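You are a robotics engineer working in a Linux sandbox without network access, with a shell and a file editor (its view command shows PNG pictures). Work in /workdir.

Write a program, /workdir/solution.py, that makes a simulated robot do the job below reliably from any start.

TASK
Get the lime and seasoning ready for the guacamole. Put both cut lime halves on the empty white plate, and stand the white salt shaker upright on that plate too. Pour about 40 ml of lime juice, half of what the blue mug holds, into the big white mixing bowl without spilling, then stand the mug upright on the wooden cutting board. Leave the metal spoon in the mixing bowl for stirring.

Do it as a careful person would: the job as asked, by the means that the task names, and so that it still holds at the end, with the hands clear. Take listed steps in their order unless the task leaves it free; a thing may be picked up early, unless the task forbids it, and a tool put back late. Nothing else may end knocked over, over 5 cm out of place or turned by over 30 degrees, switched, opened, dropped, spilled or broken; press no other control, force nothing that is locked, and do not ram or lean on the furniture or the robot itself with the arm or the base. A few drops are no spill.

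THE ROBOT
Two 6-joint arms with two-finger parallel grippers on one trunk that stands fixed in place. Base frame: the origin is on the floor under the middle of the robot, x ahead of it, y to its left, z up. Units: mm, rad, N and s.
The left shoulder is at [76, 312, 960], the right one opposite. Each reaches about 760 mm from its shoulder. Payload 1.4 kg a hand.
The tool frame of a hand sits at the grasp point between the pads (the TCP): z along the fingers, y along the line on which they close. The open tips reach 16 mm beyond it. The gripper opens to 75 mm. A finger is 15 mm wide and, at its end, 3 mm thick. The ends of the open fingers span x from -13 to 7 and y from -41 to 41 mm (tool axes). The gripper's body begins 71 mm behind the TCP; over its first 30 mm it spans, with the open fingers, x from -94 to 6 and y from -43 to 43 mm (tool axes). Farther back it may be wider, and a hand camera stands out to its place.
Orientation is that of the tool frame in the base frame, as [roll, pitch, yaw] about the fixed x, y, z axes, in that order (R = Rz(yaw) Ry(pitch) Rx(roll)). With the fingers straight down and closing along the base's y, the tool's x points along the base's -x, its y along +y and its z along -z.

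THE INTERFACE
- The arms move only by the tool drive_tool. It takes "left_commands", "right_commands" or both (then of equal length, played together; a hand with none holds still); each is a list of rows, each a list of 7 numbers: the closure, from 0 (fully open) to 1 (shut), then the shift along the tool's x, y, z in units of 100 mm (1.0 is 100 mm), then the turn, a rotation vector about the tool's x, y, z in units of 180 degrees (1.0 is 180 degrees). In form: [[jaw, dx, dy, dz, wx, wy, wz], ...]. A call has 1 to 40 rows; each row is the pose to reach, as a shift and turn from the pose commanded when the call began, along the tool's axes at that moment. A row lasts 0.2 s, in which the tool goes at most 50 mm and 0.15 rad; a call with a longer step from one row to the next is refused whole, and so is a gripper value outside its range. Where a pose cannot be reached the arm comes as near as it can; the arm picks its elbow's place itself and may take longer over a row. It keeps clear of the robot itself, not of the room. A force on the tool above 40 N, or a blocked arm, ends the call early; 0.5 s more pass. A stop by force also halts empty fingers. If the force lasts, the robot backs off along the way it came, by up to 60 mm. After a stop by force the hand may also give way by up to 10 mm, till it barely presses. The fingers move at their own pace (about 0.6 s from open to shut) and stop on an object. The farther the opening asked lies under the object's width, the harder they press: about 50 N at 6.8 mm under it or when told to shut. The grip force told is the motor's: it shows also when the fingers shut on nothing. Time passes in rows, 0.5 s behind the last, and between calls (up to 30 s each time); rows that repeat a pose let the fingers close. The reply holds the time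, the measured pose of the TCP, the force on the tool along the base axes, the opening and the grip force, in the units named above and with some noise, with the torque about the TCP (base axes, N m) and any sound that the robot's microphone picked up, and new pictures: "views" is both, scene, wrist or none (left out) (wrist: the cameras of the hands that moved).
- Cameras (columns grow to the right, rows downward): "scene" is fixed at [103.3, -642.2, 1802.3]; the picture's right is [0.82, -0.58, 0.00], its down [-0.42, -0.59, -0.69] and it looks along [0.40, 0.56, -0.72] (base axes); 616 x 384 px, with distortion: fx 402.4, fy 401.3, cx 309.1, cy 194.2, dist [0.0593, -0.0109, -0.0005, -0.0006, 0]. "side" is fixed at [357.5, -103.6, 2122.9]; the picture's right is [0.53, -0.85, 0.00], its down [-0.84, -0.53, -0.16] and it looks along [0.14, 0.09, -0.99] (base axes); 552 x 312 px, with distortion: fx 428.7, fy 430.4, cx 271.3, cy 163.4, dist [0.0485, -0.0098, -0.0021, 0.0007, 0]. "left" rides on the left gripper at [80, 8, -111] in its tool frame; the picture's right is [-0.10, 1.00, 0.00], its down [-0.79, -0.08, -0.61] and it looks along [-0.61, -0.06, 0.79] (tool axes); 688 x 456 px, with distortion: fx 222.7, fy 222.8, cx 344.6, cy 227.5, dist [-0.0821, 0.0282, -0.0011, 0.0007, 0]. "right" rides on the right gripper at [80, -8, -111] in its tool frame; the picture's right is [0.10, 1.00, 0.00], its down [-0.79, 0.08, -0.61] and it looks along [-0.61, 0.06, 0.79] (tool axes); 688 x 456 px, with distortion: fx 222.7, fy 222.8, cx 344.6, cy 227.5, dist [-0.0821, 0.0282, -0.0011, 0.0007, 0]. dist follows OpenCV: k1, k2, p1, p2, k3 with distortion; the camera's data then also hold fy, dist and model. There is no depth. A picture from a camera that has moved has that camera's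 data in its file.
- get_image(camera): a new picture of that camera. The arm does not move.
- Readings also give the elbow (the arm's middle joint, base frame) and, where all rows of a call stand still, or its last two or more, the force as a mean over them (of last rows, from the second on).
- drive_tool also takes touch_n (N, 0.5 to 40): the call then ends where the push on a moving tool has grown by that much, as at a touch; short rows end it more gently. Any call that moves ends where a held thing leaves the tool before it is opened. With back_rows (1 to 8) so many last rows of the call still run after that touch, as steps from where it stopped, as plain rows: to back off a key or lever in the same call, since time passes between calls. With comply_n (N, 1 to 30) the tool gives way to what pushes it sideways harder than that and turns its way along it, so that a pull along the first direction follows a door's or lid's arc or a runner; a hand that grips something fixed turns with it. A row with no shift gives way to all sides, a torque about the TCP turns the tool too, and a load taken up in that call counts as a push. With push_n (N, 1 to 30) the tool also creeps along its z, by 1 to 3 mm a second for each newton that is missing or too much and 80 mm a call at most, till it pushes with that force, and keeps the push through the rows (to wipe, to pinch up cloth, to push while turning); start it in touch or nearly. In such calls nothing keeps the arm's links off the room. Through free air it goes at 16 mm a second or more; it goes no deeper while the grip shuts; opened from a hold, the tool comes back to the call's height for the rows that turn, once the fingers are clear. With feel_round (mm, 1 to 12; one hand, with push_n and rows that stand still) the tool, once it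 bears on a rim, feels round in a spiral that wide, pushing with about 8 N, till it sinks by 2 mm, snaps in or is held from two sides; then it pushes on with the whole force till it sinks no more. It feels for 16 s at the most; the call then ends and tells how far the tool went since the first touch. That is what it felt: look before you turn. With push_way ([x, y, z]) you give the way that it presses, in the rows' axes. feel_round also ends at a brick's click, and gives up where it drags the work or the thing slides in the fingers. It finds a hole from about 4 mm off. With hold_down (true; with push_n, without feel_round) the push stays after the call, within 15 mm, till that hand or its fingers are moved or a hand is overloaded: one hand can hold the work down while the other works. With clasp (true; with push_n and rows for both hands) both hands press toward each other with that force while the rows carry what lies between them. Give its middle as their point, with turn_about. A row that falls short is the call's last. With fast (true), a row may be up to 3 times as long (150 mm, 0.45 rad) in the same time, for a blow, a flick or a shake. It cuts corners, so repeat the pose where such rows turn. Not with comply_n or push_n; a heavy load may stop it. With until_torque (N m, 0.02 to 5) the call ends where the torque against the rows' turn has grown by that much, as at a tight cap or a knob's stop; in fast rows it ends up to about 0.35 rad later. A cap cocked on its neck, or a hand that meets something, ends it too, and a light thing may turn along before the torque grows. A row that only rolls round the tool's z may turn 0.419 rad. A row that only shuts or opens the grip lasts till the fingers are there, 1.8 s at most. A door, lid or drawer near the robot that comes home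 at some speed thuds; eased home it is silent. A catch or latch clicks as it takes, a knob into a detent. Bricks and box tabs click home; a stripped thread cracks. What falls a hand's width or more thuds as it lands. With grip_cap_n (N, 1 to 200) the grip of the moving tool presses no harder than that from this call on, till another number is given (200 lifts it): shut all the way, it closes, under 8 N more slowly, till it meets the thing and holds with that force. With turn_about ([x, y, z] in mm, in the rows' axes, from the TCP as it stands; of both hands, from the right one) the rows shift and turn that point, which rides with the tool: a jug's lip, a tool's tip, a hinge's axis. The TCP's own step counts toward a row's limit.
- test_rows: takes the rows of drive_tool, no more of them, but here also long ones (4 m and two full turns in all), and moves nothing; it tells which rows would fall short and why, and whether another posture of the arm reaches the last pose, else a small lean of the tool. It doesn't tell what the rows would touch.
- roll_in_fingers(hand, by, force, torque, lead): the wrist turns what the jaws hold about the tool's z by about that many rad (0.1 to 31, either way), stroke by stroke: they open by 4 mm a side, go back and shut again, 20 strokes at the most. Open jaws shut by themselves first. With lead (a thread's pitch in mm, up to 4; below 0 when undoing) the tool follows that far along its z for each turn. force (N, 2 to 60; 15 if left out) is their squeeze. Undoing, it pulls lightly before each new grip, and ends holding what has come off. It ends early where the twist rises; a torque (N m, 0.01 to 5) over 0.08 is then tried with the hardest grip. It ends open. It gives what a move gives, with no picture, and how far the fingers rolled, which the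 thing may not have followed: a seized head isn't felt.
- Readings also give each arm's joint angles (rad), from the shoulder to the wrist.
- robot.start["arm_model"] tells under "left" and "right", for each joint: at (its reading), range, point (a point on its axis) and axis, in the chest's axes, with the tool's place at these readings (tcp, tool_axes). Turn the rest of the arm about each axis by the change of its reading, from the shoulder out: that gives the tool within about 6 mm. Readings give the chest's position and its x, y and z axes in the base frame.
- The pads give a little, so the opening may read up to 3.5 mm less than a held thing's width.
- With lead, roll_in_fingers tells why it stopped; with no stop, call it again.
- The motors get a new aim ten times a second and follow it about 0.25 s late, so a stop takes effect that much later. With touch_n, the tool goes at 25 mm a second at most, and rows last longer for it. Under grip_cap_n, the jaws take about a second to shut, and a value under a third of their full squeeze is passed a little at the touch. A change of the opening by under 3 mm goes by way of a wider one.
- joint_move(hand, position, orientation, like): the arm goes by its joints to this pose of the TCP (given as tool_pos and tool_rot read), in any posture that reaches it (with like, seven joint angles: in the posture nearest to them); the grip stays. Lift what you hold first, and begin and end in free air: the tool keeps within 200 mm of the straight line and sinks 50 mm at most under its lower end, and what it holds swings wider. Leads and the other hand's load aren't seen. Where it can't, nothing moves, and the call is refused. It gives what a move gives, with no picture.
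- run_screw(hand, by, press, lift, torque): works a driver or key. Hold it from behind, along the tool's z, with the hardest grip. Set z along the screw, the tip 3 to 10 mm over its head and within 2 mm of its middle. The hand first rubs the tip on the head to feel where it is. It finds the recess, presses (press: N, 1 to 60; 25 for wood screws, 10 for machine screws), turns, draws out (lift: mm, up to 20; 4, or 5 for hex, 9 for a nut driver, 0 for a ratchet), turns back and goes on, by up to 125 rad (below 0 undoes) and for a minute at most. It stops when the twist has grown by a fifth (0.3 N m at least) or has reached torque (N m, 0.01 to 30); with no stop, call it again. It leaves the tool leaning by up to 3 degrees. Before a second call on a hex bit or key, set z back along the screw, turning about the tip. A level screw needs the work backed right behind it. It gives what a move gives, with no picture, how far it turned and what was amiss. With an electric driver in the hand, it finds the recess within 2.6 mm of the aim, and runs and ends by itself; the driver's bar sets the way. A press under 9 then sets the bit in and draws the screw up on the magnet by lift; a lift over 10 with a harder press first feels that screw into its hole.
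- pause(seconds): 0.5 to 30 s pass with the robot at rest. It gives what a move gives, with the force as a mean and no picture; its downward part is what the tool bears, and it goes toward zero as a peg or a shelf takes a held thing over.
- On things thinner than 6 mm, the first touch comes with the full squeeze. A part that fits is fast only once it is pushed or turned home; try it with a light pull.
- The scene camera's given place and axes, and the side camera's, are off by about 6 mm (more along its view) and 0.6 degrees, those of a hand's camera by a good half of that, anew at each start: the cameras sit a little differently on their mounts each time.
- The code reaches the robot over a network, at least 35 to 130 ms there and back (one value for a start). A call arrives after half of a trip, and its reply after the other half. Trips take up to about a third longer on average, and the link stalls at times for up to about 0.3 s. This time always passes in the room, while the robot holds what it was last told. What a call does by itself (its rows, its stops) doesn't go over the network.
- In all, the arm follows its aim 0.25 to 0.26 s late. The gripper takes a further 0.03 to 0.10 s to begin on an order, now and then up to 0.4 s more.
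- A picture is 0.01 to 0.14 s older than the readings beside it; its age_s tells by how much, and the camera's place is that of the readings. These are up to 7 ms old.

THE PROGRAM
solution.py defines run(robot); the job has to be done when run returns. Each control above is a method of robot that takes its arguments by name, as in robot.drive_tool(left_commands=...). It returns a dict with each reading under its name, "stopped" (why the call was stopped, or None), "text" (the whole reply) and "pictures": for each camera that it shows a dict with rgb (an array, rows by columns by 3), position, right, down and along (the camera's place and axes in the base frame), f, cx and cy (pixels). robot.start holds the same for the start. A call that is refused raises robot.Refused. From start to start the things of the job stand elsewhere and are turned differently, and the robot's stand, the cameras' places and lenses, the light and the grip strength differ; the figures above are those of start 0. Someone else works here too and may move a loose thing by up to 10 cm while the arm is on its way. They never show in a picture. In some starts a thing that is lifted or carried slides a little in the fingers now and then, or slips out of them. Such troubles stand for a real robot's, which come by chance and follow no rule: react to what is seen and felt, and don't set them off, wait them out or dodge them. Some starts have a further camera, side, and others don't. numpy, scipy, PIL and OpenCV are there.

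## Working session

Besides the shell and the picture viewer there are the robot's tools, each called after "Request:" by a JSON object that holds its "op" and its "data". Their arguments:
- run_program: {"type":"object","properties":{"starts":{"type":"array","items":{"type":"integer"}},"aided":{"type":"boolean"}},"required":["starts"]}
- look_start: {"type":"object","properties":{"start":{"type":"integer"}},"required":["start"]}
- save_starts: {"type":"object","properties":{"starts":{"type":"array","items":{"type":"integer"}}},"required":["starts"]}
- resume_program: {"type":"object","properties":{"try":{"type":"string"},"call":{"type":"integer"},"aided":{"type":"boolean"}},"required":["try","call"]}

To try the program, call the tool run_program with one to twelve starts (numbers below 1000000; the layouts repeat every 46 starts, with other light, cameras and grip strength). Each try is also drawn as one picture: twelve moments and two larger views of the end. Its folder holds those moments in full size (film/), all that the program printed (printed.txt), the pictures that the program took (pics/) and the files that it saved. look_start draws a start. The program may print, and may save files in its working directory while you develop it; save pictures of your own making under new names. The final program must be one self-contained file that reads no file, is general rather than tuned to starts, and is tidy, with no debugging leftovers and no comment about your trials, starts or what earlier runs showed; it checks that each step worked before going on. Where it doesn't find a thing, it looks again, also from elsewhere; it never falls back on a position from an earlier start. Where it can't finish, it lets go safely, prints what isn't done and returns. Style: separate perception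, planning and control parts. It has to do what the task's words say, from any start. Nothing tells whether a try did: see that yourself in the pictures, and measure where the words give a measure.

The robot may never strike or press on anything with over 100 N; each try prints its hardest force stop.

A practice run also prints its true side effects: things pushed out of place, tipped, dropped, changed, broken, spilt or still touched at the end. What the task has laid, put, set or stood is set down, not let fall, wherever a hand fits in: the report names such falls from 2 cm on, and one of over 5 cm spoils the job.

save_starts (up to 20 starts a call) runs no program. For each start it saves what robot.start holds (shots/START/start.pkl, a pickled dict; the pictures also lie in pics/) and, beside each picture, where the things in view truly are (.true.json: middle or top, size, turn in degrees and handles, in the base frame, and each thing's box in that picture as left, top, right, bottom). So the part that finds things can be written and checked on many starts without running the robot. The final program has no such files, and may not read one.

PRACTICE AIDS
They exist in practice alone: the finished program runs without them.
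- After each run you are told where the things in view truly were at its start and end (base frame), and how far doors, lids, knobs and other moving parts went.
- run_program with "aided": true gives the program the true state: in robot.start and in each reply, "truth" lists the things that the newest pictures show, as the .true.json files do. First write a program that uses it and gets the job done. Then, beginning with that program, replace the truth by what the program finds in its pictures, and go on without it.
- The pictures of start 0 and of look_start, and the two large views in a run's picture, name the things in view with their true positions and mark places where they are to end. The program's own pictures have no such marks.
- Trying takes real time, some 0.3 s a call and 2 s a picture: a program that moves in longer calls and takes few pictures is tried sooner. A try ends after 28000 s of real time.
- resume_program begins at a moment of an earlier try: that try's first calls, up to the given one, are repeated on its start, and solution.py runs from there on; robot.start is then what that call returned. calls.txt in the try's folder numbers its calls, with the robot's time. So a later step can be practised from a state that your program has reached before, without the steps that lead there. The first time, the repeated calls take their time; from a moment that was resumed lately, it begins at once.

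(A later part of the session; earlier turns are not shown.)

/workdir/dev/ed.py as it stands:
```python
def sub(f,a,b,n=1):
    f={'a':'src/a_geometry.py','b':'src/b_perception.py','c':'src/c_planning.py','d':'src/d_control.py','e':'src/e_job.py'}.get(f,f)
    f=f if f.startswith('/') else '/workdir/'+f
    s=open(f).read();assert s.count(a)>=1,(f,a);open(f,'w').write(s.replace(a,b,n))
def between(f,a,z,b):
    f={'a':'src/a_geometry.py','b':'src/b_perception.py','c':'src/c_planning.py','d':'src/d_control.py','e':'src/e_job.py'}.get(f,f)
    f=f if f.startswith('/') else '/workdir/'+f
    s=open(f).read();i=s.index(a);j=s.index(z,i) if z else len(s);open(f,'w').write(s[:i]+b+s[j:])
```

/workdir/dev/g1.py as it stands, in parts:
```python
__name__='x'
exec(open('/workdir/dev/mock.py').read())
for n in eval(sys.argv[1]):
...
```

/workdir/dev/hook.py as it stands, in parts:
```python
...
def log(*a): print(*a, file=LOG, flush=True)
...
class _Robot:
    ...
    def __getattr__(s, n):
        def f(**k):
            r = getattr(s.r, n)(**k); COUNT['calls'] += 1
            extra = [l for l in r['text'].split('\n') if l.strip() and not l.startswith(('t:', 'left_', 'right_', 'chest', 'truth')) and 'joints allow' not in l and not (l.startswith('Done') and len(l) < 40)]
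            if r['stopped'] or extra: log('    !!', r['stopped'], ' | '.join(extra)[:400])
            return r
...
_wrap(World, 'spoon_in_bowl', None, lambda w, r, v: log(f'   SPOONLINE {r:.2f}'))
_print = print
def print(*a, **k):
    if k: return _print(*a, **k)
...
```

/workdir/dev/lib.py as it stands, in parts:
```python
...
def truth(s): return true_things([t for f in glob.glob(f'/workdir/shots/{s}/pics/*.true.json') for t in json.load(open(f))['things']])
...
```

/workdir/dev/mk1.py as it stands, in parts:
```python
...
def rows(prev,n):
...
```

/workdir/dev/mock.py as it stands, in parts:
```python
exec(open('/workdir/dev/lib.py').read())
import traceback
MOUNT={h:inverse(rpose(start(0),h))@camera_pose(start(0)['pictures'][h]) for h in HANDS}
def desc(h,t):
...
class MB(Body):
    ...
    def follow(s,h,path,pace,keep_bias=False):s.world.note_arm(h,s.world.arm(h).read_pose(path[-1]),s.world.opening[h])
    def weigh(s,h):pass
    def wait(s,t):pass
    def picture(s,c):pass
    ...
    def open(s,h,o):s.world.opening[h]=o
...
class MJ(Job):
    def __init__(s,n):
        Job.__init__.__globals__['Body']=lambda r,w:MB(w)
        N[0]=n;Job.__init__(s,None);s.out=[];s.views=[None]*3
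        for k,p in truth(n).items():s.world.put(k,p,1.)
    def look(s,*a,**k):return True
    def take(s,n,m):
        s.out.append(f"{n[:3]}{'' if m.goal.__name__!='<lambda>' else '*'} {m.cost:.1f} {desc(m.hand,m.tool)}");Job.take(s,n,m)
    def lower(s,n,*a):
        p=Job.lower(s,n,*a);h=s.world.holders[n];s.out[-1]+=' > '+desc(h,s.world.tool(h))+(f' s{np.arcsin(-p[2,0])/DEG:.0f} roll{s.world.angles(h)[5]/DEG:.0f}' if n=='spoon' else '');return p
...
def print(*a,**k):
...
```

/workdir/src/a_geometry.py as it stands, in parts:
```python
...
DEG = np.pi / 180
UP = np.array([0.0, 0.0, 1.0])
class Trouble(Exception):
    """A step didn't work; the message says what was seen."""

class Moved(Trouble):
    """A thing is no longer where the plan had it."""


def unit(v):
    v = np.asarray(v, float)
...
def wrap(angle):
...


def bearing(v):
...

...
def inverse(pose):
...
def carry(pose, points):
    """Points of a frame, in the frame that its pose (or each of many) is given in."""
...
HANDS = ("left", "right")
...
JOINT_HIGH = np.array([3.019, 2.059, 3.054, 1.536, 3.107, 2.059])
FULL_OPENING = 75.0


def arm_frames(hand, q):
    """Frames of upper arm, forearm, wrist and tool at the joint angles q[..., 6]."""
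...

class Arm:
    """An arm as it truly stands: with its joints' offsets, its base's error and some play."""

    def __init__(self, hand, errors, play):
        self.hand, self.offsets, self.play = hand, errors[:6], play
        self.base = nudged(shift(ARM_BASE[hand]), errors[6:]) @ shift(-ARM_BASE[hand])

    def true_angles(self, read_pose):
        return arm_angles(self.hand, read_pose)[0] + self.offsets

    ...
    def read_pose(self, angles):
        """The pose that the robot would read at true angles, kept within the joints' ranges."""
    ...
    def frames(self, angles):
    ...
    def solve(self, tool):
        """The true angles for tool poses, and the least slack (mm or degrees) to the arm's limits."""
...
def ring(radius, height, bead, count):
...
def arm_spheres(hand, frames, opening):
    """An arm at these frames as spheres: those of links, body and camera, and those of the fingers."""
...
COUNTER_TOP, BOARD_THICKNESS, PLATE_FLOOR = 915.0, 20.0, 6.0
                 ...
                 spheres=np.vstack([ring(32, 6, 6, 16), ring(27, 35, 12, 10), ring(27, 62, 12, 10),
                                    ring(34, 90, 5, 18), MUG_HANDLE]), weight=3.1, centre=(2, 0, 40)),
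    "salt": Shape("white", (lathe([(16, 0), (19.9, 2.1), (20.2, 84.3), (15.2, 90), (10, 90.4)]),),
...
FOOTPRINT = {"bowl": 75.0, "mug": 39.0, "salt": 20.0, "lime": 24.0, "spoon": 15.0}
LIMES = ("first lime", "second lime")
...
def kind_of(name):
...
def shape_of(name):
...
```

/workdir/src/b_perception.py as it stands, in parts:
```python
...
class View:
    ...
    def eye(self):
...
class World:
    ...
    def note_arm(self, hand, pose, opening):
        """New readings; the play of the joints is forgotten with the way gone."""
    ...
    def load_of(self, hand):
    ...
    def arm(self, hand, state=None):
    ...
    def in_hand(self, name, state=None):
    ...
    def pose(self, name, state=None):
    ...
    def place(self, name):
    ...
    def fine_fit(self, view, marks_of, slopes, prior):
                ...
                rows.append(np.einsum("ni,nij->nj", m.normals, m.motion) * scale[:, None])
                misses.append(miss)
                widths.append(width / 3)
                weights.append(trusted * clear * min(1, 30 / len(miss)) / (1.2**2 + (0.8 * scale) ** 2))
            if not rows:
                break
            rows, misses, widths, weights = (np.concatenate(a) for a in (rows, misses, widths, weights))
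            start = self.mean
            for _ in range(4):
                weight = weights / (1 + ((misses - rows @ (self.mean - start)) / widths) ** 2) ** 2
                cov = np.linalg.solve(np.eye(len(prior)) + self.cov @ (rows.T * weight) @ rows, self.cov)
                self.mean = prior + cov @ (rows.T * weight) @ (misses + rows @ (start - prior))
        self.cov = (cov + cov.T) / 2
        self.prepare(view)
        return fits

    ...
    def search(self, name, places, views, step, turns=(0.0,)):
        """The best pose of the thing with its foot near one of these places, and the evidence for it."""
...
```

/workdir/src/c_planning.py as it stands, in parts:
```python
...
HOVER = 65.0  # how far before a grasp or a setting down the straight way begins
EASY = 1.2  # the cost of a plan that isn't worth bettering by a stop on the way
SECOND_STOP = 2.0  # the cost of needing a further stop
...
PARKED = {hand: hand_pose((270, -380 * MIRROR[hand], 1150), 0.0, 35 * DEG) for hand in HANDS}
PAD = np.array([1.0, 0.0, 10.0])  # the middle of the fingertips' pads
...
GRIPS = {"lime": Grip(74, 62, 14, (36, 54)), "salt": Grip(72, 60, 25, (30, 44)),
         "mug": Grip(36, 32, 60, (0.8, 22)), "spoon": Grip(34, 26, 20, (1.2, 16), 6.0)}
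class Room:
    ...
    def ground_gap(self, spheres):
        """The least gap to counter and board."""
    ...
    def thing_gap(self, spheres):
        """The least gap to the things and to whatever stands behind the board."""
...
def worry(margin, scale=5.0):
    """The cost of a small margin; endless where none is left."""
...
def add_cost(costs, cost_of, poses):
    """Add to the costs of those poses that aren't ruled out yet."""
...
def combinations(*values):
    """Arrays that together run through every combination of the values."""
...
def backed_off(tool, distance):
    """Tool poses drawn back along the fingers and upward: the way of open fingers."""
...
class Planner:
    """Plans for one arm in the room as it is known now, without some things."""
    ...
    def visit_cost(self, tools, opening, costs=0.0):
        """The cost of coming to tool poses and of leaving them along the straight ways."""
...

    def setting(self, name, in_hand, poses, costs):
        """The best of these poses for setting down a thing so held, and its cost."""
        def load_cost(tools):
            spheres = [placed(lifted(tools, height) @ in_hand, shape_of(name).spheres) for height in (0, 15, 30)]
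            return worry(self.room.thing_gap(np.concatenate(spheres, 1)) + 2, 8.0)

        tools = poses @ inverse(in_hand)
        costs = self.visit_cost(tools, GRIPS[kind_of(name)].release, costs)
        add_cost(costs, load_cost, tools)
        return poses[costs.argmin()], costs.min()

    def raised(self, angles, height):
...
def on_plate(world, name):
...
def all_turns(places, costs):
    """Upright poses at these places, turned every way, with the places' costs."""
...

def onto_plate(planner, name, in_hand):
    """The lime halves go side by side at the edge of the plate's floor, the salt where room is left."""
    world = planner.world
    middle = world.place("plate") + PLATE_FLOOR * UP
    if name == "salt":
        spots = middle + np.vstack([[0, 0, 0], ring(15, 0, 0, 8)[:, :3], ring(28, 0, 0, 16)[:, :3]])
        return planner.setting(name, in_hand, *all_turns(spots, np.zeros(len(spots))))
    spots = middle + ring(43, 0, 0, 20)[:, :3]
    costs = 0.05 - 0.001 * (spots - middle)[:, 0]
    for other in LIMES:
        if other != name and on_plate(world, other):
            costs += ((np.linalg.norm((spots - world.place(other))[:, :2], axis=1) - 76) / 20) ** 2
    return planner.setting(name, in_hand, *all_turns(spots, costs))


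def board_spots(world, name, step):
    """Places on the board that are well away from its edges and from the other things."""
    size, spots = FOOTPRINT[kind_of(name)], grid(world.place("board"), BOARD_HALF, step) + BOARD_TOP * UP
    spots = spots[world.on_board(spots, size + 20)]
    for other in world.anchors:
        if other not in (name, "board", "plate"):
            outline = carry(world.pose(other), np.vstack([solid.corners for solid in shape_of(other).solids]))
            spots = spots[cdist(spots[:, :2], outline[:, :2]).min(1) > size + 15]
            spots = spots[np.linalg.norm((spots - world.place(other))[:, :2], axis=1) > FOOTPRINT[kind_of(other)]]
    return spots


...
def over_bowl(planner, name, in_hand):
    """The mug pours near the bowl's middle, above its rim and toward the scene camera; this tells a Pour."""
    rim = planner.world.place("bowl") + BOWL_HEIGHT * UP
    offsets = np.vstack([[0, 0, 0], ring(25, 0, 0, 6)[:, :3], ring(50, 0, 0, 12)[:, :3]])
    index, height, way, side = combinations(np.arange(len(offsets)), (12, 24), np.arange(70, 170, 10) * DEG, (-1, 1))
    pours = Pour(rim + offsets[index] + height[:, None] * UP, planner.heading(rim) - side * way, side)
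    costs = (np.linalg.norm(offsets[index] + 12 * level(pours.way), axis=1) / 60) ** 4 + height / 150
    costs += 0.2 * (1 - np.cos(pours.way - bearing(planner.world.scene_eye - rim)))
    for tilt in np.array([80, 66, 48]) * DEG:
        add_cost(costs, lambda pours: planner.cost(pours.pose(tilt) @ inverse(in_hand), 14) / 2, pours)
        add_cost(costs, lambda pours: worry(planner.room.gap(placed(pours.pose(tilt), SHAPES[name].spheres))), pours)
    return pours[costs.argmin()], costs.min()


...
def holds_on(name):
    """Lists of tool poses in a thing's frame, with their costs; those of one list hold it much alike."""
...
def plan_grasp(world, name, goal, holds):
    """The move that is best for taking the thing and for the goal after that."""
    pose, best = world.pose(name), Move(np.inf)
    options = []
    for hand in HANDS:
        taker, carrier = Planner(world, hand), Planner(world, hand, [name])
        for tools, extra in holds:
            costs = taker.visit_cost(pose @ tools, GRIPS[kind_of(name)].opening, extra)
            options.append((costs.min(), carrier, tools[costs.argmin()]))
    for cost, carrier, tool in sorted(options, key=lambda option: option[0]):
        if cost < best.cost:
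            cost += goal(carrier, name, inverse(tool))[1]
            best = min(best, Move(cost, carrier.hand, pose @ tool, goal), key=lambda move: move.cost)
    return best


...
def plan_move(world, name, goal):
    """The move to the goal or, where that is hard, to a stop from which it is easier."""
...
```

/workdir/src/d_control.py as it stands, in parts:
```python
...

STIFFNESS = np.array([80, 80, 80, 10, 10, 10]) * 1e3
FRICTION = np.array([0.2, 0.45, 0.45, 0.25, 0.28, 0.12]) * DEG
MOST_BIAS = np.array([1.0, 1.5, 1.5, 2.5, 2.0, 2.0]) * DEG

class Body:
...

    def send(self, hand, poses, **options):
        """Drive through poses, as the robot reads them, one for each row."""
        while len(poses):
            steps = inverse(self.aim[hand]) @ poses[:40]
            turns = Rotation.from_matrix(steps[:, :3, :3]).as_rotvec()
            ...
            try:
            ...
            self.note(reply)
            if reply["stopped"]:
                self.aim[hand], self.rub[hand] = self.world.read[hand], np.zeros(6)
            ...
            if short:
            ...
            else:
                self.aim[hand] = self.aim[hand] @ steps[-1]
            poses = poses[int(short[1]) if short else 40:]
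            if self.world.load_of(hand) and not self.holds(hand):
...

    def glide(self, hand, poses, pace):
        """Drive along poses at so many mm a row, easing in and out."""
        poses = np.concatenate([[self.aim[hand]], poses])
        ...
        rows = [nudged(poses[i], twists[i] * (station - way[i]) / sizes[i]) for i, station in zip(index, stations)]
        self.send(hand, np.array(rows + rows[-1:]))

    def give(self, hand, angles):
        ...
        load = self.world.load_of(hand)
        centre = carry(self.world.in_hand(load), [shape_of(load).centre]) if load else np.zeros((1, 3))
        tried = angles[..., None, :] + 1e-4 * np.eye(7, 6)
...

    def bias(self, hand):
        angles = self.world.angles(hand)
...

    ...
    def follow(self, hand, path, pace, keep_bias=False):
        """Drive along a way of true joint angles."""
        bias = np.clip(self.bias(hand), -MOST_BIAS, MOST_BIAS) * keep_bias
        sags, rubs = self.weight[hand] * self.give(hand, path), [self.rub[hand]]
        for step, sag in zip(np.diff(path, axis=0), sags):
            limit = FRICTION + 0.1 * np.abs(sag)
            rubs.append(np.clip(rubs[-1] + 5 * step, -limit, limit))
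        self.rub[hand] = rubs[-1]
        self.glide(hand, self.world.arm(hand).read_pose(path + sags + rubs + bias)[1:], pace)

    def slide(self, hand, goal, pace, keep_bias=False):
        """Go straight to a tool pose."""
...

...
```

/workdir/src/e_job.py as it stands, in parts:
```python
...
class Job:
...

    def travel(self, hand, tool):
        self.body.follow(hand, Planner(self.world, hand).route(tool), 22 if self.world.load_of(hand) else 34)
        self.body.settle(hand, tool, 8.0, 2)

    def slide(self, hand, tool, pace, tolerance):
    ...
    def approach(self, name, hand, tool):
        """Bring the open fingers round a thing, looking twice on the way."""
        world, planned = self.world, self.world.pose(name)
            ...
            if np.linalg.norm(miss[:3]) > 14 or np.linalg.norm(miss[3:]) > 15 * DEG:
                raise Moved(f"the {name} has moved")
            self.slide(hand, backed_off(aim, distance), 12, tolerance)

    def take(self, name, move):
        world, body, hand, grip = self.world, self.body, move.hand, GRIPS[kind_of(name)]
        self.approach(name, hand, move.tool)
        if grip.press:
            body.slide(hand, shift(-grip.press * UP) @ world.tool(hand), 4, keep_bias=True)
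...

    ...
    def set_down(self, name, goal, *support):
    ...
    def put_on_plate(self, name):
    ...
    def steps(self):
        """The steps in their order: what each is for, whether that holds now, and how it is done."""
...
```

```bash
cd /workdir && for r in 138 145 153; do grep -m1 -B9 "no place" runs/014_start$r/log.txt | grep -v settled | cut -c1-170; echo; done; grep -B8 "mug has moved" runs/014_start145/log.txt | grep -v settled| cut -c1-170
```

```text
  see 41 right dtool [-0.3  1.1 -0.6] [0.  0.1 0. ] boa:0.16/0.87 bow:0.73/0.75 pla:0.30/1.00 sec:0.67/0.96 sal:0.49/0.91 spo:0.60/0.39
    held second lime foot [ 607.5 -185.   993.7] tilt 1.2 moved [-1.1  0.3 -0.2] [ 0.1  0.8 -0.1]
SET_DOWN second lime plate cpu 26
    call 42 t=79.3 r rows 13 at [ 657.4 -405.  1006.8] p47 lead [ 1.2 -2.8 -2.3] F [-7.3, 3.4, -3.3] w 46.8 g 8.9 
  see 43 right dtool [ 0.7  1.2 -0.7] [ 0.  -0.  -0.1] boa:0.31/0.90 bow:0.39/0.41 pla:0.56/1.00 fir:0.60/1.00 sec:0.69/0.83 sal:1.00/0.71
    held second lime foot [ 660.4 -403.9  986.5] tilt 2.1 moved [-2.  -0.2 -0.5] [ 0.9 -0.9 -0.9]
  see 44 scene dtool [0. 0. 0.] [0. 0. 0.] boa:0.85/0.96 bow:0.95/1.00 mug:0.70/1.00 pla:0.71/1.00 fir:1.00/0.64 sal:0.74/1.00 spo:1.00/0.93
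    held second lime foot [ 660.3 -403.9  986.5] tilt 2.1 moved [-2.  -0.2 -0.5] [ 0.9 -0.9 -0.9]
## Trouble: there is no place for the second lime in reach

    call 38 t=67.4 r rows 4 at [ 611.4 -187.6  955. ] p50 lead [-2.  -0.1 -7.2] F [0.3, -0.6, 1.1] w 74.2 g 0.0 
    call 39 t=68.8 r rows 4 at [ 612.3 -188.9  954. ] p50 lead [ 0.2 -1.5  3.9] F [4.7, 1.2, 0.9] w 74.2 g 0.2 
    call 40 t=72.2 r rows 3 at [ 611.3 -189.4  952.7] p50 lead [ 1.2 -0.9  5.3] F [-0.5, 0.8, 0.1] w 47.2 g 9.3 {'grip_cap_n': 14}
    call 41 t=74.2 r rows 7 at [ 598.4 -192.8 1011. ] p49 lead [ 1.1 -1.1 14.7] F [0.0, 0.4, -2.5] w 47.2 g 8.6 
  see 42 right dtool [-0.8  0.8 -0.4] [-0.1  0.1  0.1] boa:0.22/0.88 bow:0.74/0.63 pla:0.38/1.00 sec:0.66/1.00 sal:0.46/0.89 spo:0.52/0.61
    held second lime foot [ 601.1 -191.   993.1] tilt 1.6 moved [-1.5 -1.1  0.4] [-0.1 -2.1  0.1]
SET_DOWN second lime plate cpu 26
## Trouble: there is no place for the second lime in reach

    call 45 t=85.1 r rows 4 at [567.3  67.3 957.9] p50 lead [ 1.3 -0.9  3.8] F [-3.5, -2.0, -1.6] w 73.9 g 0.0 
    call 46 t=86.5 r rows 4 at [564.5  70.5 956.1] p50 lead [-1.6  1.9  3.3] F [9.2, 5.4, 2.3] w 73.9 g 0.1 
    call 47 t=89.6 r rows 3 at [563.6  71.3 952.1] p50 lead [-0.7  1.1  7.3] F [2.7, 1.6, 0.0] w 46.9 g 9.6 {'grip_cap_n': 14}
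    call 48 t=91.6 r rows 7 at [ 556.9   64.1 1009.8] p49 lead [-1.8 -1.4  6.2] F [7.6, 4.9, 2.5] w 46.9 g 9.6 
  see 49 right dtool [-1.5  1.1 -0.5] [-0.1  0.   0.2] boa:0.21/0.83 bow:0.66/0.59 mug:0.65/1.00 fir:0.61/0.93 sal:0.53/1.00
    held first lime foot [557.1  63.4 992.3] tilt 1.6 moved [-0.9  1.4 -0.9] [ 0.9  0.1 -1.1]
SET_DOWN first lime plate cpu 37
## Trouble: there is no place for the first lime in reach

    call 133 t=216.8 r rows 2 at [ 268.9 -378.5 1152.2] p35 lead [-0.5 -0.2  0.9] F [-0.8, 0.8, -3.1] w 36.3 g 0.0 
    call 134 t=220.4 r rows 15 at [ 430.4  -65.4 1035.5] p68 lead [-0.7  2.1 -3.9] F [0.8, -1.7, 1.3] w 36.3 g 0.0 
  see 135 right dtool [ 0.6 -0.2  0.8] [-0.2 -0.4 -0.2] boa:0.20/0.88 bow:1.00/0.91 mug:0.63/1.00 spo:0.29/0.32
  see 136 scene dtool [0. 0. 0.] [0. 0. 0.] boa:0.74/0.95 bow:1.00/0.99 mug:0.48/0.89 pla:1.00/1.00 fir:1.00/1.00 sec:1.00/0.95 spo:0.98/0.70
    call 137 t=223.6 r rows 6 at [ 444.4  -41.6 1008.6] p68 lead [2.6 2.2 0.2] F [-1.9, -1.5, -0.3] w 36.3 g 0.2 
  see 138 right dtool [-0.2 -0.  -0.3] [-0.1 -0.  -0. ] boa:0.18/0.93 bow:1.00/0.80 mug:0.49/0.98 spo:0.24/0.65
## Trouble: the mug has moved
```

```bash
cd /workdir && export OMP_NUM_THREADS=1; cat > dev/g2.py <<'E'
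__name__='x'
exec(open('/workdir/dev/mock.py').read())
def parts(pl,t,op):
    q,sl=pl.arm.solve(t[None]);b,f=arm_spheres(pl.hand,pl.arm.frames(q),op)
    return f"slack {sl[0]:.0f} ground {pl.room.ground_gap(b)[0]:.0f} thing {pl.room.thing_gap(b)[0]:.0f} fing {pl.room.thing_gap(f)[0]:.0f} c {pl.visit_cost(t[None],op)[0]:.2f}"
for n in eval(sys.argv[1]):
    j=MJ(n);w=j.world;L=sorted(LIMES,key=lambda k:w.place(k)[0]);j.put_on_plate(L[0]);name=L[1]
    print(n,'first at',w.place(L[0])-w.place('plate'))
    for tools,extra in holds_on(name)[3:6]:
        h='right';t=Planner(w,h);c=Planner(w,h,[name]);cs=t.visit_cost(w.pose(name)@tools,74,extra);T=tools[cs.argmin()]
        p,cost=onto_plate(c,name,inverse(T))
        print('  ',desc(h,w.pose(name)@T),parts(t,w.pose(name)@T,74),'||',p[:3,3]-w.place('plate'),parts(c,p@T,62),f'total {cost:.2f}')
E
python dev/g2.py "[0,7,15,20]"
```

```text
0 first at [-43.   0.   6.]
   r p41 h3 slack 43 ground 30 thing 45 fing 11 c 0.09 || [ 0. 43.  6.] slack 35 ground 28 thing 45 fing 0 c 1.07 total 2.00
   r p46 h3 slack 62 ground 26 thing 45 fing 11 c 0.10 || [ 25.3 -34.8   6. ] slack 18 ground 24 thing 15 fing 2 c 0.87 total 1.20
   r p50 h3 slack 70 ground 15 thing 45 fing 11 c 0.18 || [ 25.3 -34.8   6. ] slack 34 ground 21 thing 14 fing 1 c 0.88 total 1.21
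7 first at [-43.   0.   6.]
   r p41 h3 slack 43 ground 30 thing 45 fing 11 c 0.09 || [43.  0.  6.] slack -262 ground -21 thing 5 fing 45 c inf total inf
   r p46 h3 slack 62 ground 26 thing 45 fing 11 c 0.10 || [13.3 40.9  6. ] slack 21 ground 24 thing 39 fing 0 c 1.11 total 1.56
   r p50 h3 slack 70 ground 15 thing 45 fing 11 c 0.18 || [25.3 34.8  6. ] slack 26 ground 21 thing 19 fing 1 c 0.94 total 1.27
15 first at [-43.   0.   6.]
   r p41 h144 slack -227 ground -24 thing 23 fing 45 c inf || [34.8 25.3  6. ] slack 37 ground 29 thing 24 fing 5 c 0.31 total 0.72
   r p46 h144 slack -240 ground -18 thing 25 fing 45 c inf || [25.3 34.8  6. ] slack 45 ground 29 thing 11 fing 6 c 0.52 total 0.85
   r p50 h2 slack 29 ground 15 thing 45 fing 11 c 0.19 || [ 13.3 -40.9   6. ] slack 34 ground 21 thing 45 fing 4 c 0.58 total 1.02
20 first at [-40.9  13.3   6. ]
   r p41 h174 slack -229 ground -25 thing 39 fing 45 c inf || [43.  0.  6.] slack -50 ground 14 thing 28 fing 7 c inf total inf
   r p46 h1 slack 26 ground 26 thing 45 fing 11 c 0.14 || [-13.3 -40.9   6. ] slack 13 ground 22 thing 41 fing 0 c 1.40 total 2.35
   r p50 h1 slack 43 ground 15 thing 45 fing 11 c 0.18 || [25.3 34.8  6. ] slack 17 ground 21 thing 23 fing 0 c 1.07 total 1.50
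```

```bash
cd /workdir && export OMP_NUM_THREADS=1 OPENBLAS_NUM_THREADS=1; cd dev && python - <<'E'
from ed import *
sub('a','''class Moved(Trouble):
    """A thing is no longer where the plan had it."""


''','')
sub('a','''FULL_OPENING = 75.0
''','''STIFFNESS = np.array([80, 80, 80, 10, 10, 10]) * 1e3
FULL_OPENING = 75.0
''')
sub('a','''class Arm:
''','''def arm_give(hand, q, centre):
    """How far the joints give way for each newton of weight at this point of the tool frame."""
    heights = carry(arm_frames(hand, q[..., None, :] + 1e-4 * np.eye(7, 6))[3], [centre])[..., 0, 2]
    return (heights[..., :6] - heights[..., 6:]) / 1e-4 / STIFFNESS


class Arm:
''')
sub('a','weight=3.1, centre','weight=3.5, centre')
sub('d','''STIFFNESS = np.array([80, 80, 80, 10, 10, 10]) * 1e3
''','')
between('d','''        centre = carry(self.world.in_hand(load)''','''    def bias(''','''        return arm_give(hand, angles, carry(self.world.in_hand(load), [shape_of(load).centre])[0] if load else PAD)

''')
between('d','''            if reply["stopped"]:''','''            poses = poses[int''','''            short = re.search(r"out of reach.*?row (\\d+)", reply["text"])
            if reply["stopped"] or short:
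                self.guess_aim(hand)
            else:
                self.aim[hand] = self.aim[hand] @ steps[-1]
            if reply["stopped"]:
                raise Trouble(f"the {hand} arm was stopped: {reply['stopped']}")
''')
sub('d','''    def send(self, hand, poses, **options):''','''    def guess_aim(self, hand):
        """Work the aim out from the readings, after a call that didn't get to its end."""
        angles = self.world.angles(hand)
        sag = self.weight[hand] * self.give(hand, angles)
        self.rub[hand] = -np.clip(sag, -FRICTION, FRICTION)
        self.aim[hand] = self.world.arm(hand).read_pose(angles + sag + self.rub[hand])

    def correct_aim(self, hand):
        """An empty hand in free air trails its aim by friction alone; any more is an error in the aim."""
        angles = self.world.angles(hand)
        lead = self.world.arm(hand).true_angles(self.aim[hand]) - angles
        if np.any(np.abs(lead) > FRICTION + DEG):
            self.aim[hand] = self.world.arm(hand).read_pose(angles + self.rub[hand])

    def send(self, hand, poses, **options):''')
sub('d','''    def glide(self, hand, poses, pace):
        """Drive along poses at so many mm a row, easing in and out."""''','''    def rows_along(self, hand, poses, pace):
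        """Poses along these, so many mm apart, that ease in and out."""''')
sub('d','''        self.send(hand, np.array(rows + rows[-1:]))
''','''        return rows + rows[-1:]
''')
between('d','''        self.rub[hand] = rubs[-1]
''','''    def slide(''','''        aims = self.world.arm(hand).read_pose(path + sags + rubs + bias)
        rows, self.rub[hand] = self.rows_along(hand, aims[1:], pace), rubs[-1]
        if self.weight[hand] > HEAVY:
            self.rub[hand] = np.where(sags[-1] > FRICTION, -0.6 * limit, rubs[-1]) * PITCH_JOINTS + rubs[-1] * ~PITCH_JOINTS
            rows += [rows[-1], self.world.arm(hand).read_pose(path[-1] + sags[-1] + self.rub[hand] + bias)]
        self.send(hand, np.array(rows))

''')
sub('d','''            self.rub[hand] = np.where(sags[-1] > FRICTION, -0.6 * limit, rubs[-1]) * PITCH_JOINTS + rubs[-1] * ~PITCH_JOINTS
''','''            self.rub[hand] = np.where(PITCH_JOINTS & (sags[-1] < -FRICTION), 0.6 * limit, rubs[-1])
''')
sub('d','''        """Drive along a way of true joint angles."""
''','''        """Drive along a way of true joint angles.

        Under a heavy load the aim comes back at the end, so that friction bears a part of the weight:
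        the robot takes too wide a gap between aim and pose for a blocked arm.
        """
''')
sub('d','''MOST_BIAS =''','''PITCH_JOINTS = np.array([False, True, True, True, False, False])
MOST_BIAS =''')
# planning
sub('c','''EASY = 1.2 ''','''HEAVY = 2.0  # the weight from which a load's sag matters
MOST_DROOP = 13.5 * DEG  # how far the hand may hang below its aim
EASY = 1.2 ''')
sub('c','''    def setting(self, name''','''    def droop_cost(self, tools, name, in_hand):
        """The cost of how far the hand hangs below its aim with this thing in it."""
        if shape_of(name).weight < HEAVY:
            return np.zeros(len(tools))
        angles = self.arm.solve(tools)[0]
        give = arm_give(self.hand, angles, carry(in_hand, [shape_of(name).centre])[0])
        aims = self.arm.read_pose(angles + 0.9 * shape_of(name).weight * give)
        droop = np.arccos(np.clip((np.sum(aims[:, :3, :3] * tools[:, :3, :3], (1, 2)) - 1) / 2, -1, 1))
        return np.exp(np.minimum(droop - MOST_DROOP, 5 * DEG) / (1.2 * DEG))

    def setting(self, name''')
sub('c','''        add_cost(costs, load_cost, tools)
''','''        add_cost(costs, load_cost, tools)
        add_cost(costs, lambda tools: self.droop_cost(tools, name, in_hand), tools)
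''')
sub('c','''        add_cost(costs, lambda pours: planner.cost(pours.pose(tilt) @ inverse(in_hand), 14) / 2, pours)
''','''        tools = pours.pose(tilt) @ inverse(in_hand)
        add_cost(costs, lambda tools: (planner.cost(tools, 14) + planner.droop_cost(tools, name, in_hand)) / 2, tools)
''')
sub('c','''    index, height, way, side = combinations(np.arange(len(offsets)), (12, 24), np.arange(70, 170, 10) * DEG, (-1, 1))
''','''    index, height, way, side = combinations(np.arange(len(offsets)), (14, 26), np.arange(30, 170, 10) * DEG, (-1, 1))
''')
sub('c','''            options.append((costs.min(), carrier, tools[costs.argmin()]))
''','''            tool = tools[costs.argmin()]
            options.append((costs.min() + carrier.droop_cost([pose] @ tool, name, inverse(tool))[0], carrier, tool))
''')
between('c','''def onto_plate(''','''def board_spots''','''def onto_plate(planner, name, in_hand):
    """The lime halves go to the edge of the plate's floor and leave room for the salt."""
    world = planner.world
    middle = world.place("plate") + PLATE_FLOOR * UP
    inner = middle + np.vstack([[0, 0, 0], ring(15, 0, 0, 8)[:, :3], ring(28, 0, 0, 16)[:, :3]])
    if name == "salt":
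        return planner.setting(name, in_hand, *all_turns(inner, np.zeros(len(inner))))
    outer = middle + np.vstack([ring(43, 0, 0, 20), ring(33, 0, 0, 16)])[:, :3]
    room = cdist(outer, inner)
    for other in LIMES:
        if other != name and on_plate(world, other):
            room = np.minimum(room, cdist([world.place(other)], inner))
    costs = 1.5 * worry(room.max(1) - FOOTPRINT["lime"] - FOOTPRINT["salt"], 9.0) - (outer - middle)[:, 0] / 1000
    return planner.setting(name, in_hand, *all_turns(outer, costs + 0.05))


''')
# job
sub('e','''    def travel(self, hand, tool):
''','''    def travel(self, hand, tool):
        if not self.world.load_of(hand):
            self.body.correct_aim(hand)
''')
sub('e','''        """Bring the open fingers round a thing, looking twice on the way."""''','''        """Bring the open fingers round a thing, looking twice on the way; tell whether it has stayed for that."""''')
sub('e','''                raise Moved(f"the {name} has moved")
            self.slide(hand, backed_off(aim, distance), 12, tolerance)
''','''                self.body.slide(hand, backed_off(tool, HOVER), 14)
                return False
            self.slide(hand, backed_off(aim, distance), 12, tolerance)
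        return True
''')
sub('e','''    def take(self, name, move):
        world, body, hand, grip = self.world, self.body, move.hand, GRIPS[kind_of(name)]
        self.approach(name, hand, move.tool)
''','''    def take(self, name, hand):
        world, body, grip = self.world, self.body, GRIPS[kind_of(name)]
''')
sub('e','''        for _ in range(4):
            move = plan_move(self.world, name, goal)
            self.take(name, move)
            if move.goal is goal:
                return
            self.set_down(name, move.goal)
''','''        for _ in range(6):
            move = plan_move(self.world, name, goal)
            if self.approach(name, move.hand, move.tool):
                self.take(name, move.hand)
                if move.goal is goal:
                    return
                self.set_down(name, move.goal)
''')
sub('dev/mock.py','''    def take(s,n,m):
        s.out.append(f"{n[:3]}{'' if m.goal.__name__!='<lambda>' else '*'} {m.cost:.1f} {desc(m.hand,m.tool)}");Job.take(s,n,m)
''','''    def take(s,n,h):
        m=LAST[0];s.out.append(f"{n[:3]}{'' if m.goal.__name__!='<lambda>' else '*'} {m.cost:.1f} {desc(m.hand,m.tool)}");Job.take(s,n,h)
    def pour_out(s,p):
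        h=s.world.holders['mug'];t=p.pose(75*DEG)@inverse(s.world.in_hand('mug'));pl=Planner(s.world,h);s.out[-1]+=f" POUR sw{pl.arm.solve(t)[0][4]/DEG-90:.0f} droop{np.log(pl.droop_cost(t[None],'mug',s.world.in_hand('mug'))[0])*1.2+13.5:.1f} cam{wrap(p.way-bearing(s.world.scene_eye-p.lip))/DEG:.0f}"
''')
sub('dev/mock.py',"N=[0]\n","N=[0];LAST=[0];_pm=plan_move\ndef plan_move(*a):\n    LAST[0]=_pm(*a);return LAST[0]\n")
sub('dev/mock.py',"    def weigh(s,h):pass","    def weigh(s,h):pass\n    def correct_aim(s,h):pass")
sub('dev/mock.py',"        for k,p in truth(n)","        for h in HANDS:s.world.mean[s.world.slots[h+' arm'][3]]=float(os.environ.get('OFF',0))*DEG;s.world.note_arm(h,s.world.arm(h).read_pose(s.world.arm(h).solve(PARKED[h])[0]),75.)\n        for k,p in truth(n)")
sub('dev/mock.py',"import traceback","import traceback,os")
sub('dev/hook.py',"_print = print\n","_pm = plan_move\ndef plan_move(w, n, g):\n    m = _pm(w, n, g); log(f'PLAN {n} {m.hand} cost {m.cost:.2f}', 'stop' if m.goal is not g else ''); return m\n_print = print\n")
sub('dev/hook.py","' if 0 else 'dev/hook.py',"if r['stopped'] or extra: log(","extra = [l for l in extra if not l.startswith('stops so far')]\n            if r['stopped'] or extra: log(")
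E
cd ..; python - <<'E'
exec(open('/workdir/dev/lib.py').read())
print(arm_give('left',np.array([0,.3,1.4,.1,1.57,0]),[0,0,60])*3.5/DEG)
E
(OFF=6 python dev/mock.py "[0,6,15,38,26]" pour | cut -c1-250 > /tmp/a.txt &);  python dev/mock.py "[0,7,15,20,26]" | cut -c1-350; cat /tmp/a.txt
```

```text
[ 0.  -1.5 -1.3 -5.7 -0.   0. ]
0 24s fir 0.5 r p46 h1 > r p46 h-10 | sec 1.4 r p46 h3 > r p46 h4 | sal 0.7 r p71 h-1 > r p71 h23 | mug* 0.5 r p40 h-29 > r p40 h24 | mug 0.4 l p68 h-16 POUR sw13 droop7.8 cam8 > l p68 h1 | spo* 1.3 l p40 h10 > l p44 h-80 s-0 roll-87 | spo 0.9 r p37 h36 > r p65 h114 s50 roll-101
7 29s fir 0.6 r p46 h1 > r p46 h-11 | sec 1.5 r p50 h3 > r p50 h-1 | sal 1.4 r p76 h12 > r p76 h-20 | mug* 0.6 r p40 h16 > r p40 h-28 | mug 0.5 r p62 h24 POUR sw-7 droop8.0 cam67 > r p62 h-0 | spo* 1.2 l p33 h-7 > l p38 h-66 s-0 roll-70 | spo 0.8 r p37 h46 > r p65 h-114 s50 roll101
15 29s fir 0.6 r p46 h-10 > r p46 h9 | sec 1.5 r p50 h2 > r p50 h11 | sal 1.9 r p76 h12 > r p76 h-17 | mug* 0.5 l p40 h32 > l p40 h-37 | mug 0.3 l p48 h22 POUR sw11 droop7.6 cam-1 > l p48 h-3 | spo 0.6 l p37 h-18 > l p86 h-12 s48 roll-10
20 16s fir 0.6 r p46 h-0 > r p46 h-5 | sec 1.8 r p50 h1 > r p50 h-10 | sal 0.7 r p71 h2 > r p71 h-14 | mug* 0.7 l p55 h-30 > l p55 h36 | mug 0.6 r p68 h-30 POUR sw2 droop8.3 cam59 > r p68 h-2 | spo* 1.8 l p51 h22 > l p51 h-78 s-0 roll-87 | spo 1.1 r p44 h51 > r p58 h-118 s47 roll104
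26 19s fir 0.5 l p41 h-3 > l p41 h6 | sec 1.3 l p46 h-2 > l p46 h-30 | sal 0.5 l p50 h2 > l p50 h-27 | mug 0.8 l p40 h70 POUR sw-22 droop7.2 cam17 > l p40 h-3 | spo* 0.7 l p46 h-50 > l p46 h-2 s-0 roll-1 | spo 0.6 l p37 h-1 > l p86 h13 s49 roll1
0 20s mug* 1.1 r p40 h-29 > r p40 h24 | mug 1.4 l p68 h-16 POUR sw54 droop11.0 cam37 > l p68 h48
6 32s mug* 1.0 r p40 h1 > r p40 h10 | mug* 1.0 r p40 h10 > r p40 h16 | mug 1.3 r p68 h-63 POUR sw-55 droop11.0 cam90 > r p68 h-43
15 11s mug* 0.9 l p40 h38 > l p40 h-35 | mug 0.8 l p40 h17 POUR sw59 droop11.1 cam29 > l p40 h-37
38 4s mug 1.2 l p68 h54 POUR sw-55 droop11.0 cam-57 > l p68 h48
26 2s mug 1.1 l p40 h70 POUR sw-60 droop11.0 cam-13 > l p40 h32
```

```bash
cd /workdir; ls; ls src dev; wc -l src/*.py; cat dev/build.sh
```

```text
__pycache__
dev
pics
runs
shots
solution.py
src
start0
dev:
base.py
build.sh
c1.py
cam.py
col.py
e1.py
e2.py
ed.py
f1.py
fr.py
g1.py
g2.py
hook.py
j1.py
j2.py
j3.py
k0.py
k1.py
lib.py
m.png
m3.png
mask_left.npy
mask_right.npy
mh.py
mk1.py
mk2.py
mock.py
mock_a.txt
mock_b.txt
mont.py
o1.py
q1.py
s1.py
s2.py
s3.pkl
s3.py
s4.pkl
s4.py
s5.py
sp1.py
summ.py
summ2.py
t0.py
t1.py
t2.py
t3.py
v1.py
v2.py
v3.py
v4.py
vis.py
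x1.py
x2.py
x3.py
x4.py
x5.py

src:
a_geometry.py
b_perception.py
c_planning.py
d_control.py
e_job.py
  351 src/a_geometry.py
  545 src/b_perception.py
  434 src/c_planning.py
  159 src/d_control.py
  368 src/e_job.py
 1857 total
#!/bin/bash
# build.sh [dev files appended]
cd /workdir; cat src/*.py "$@" > solution.py
```

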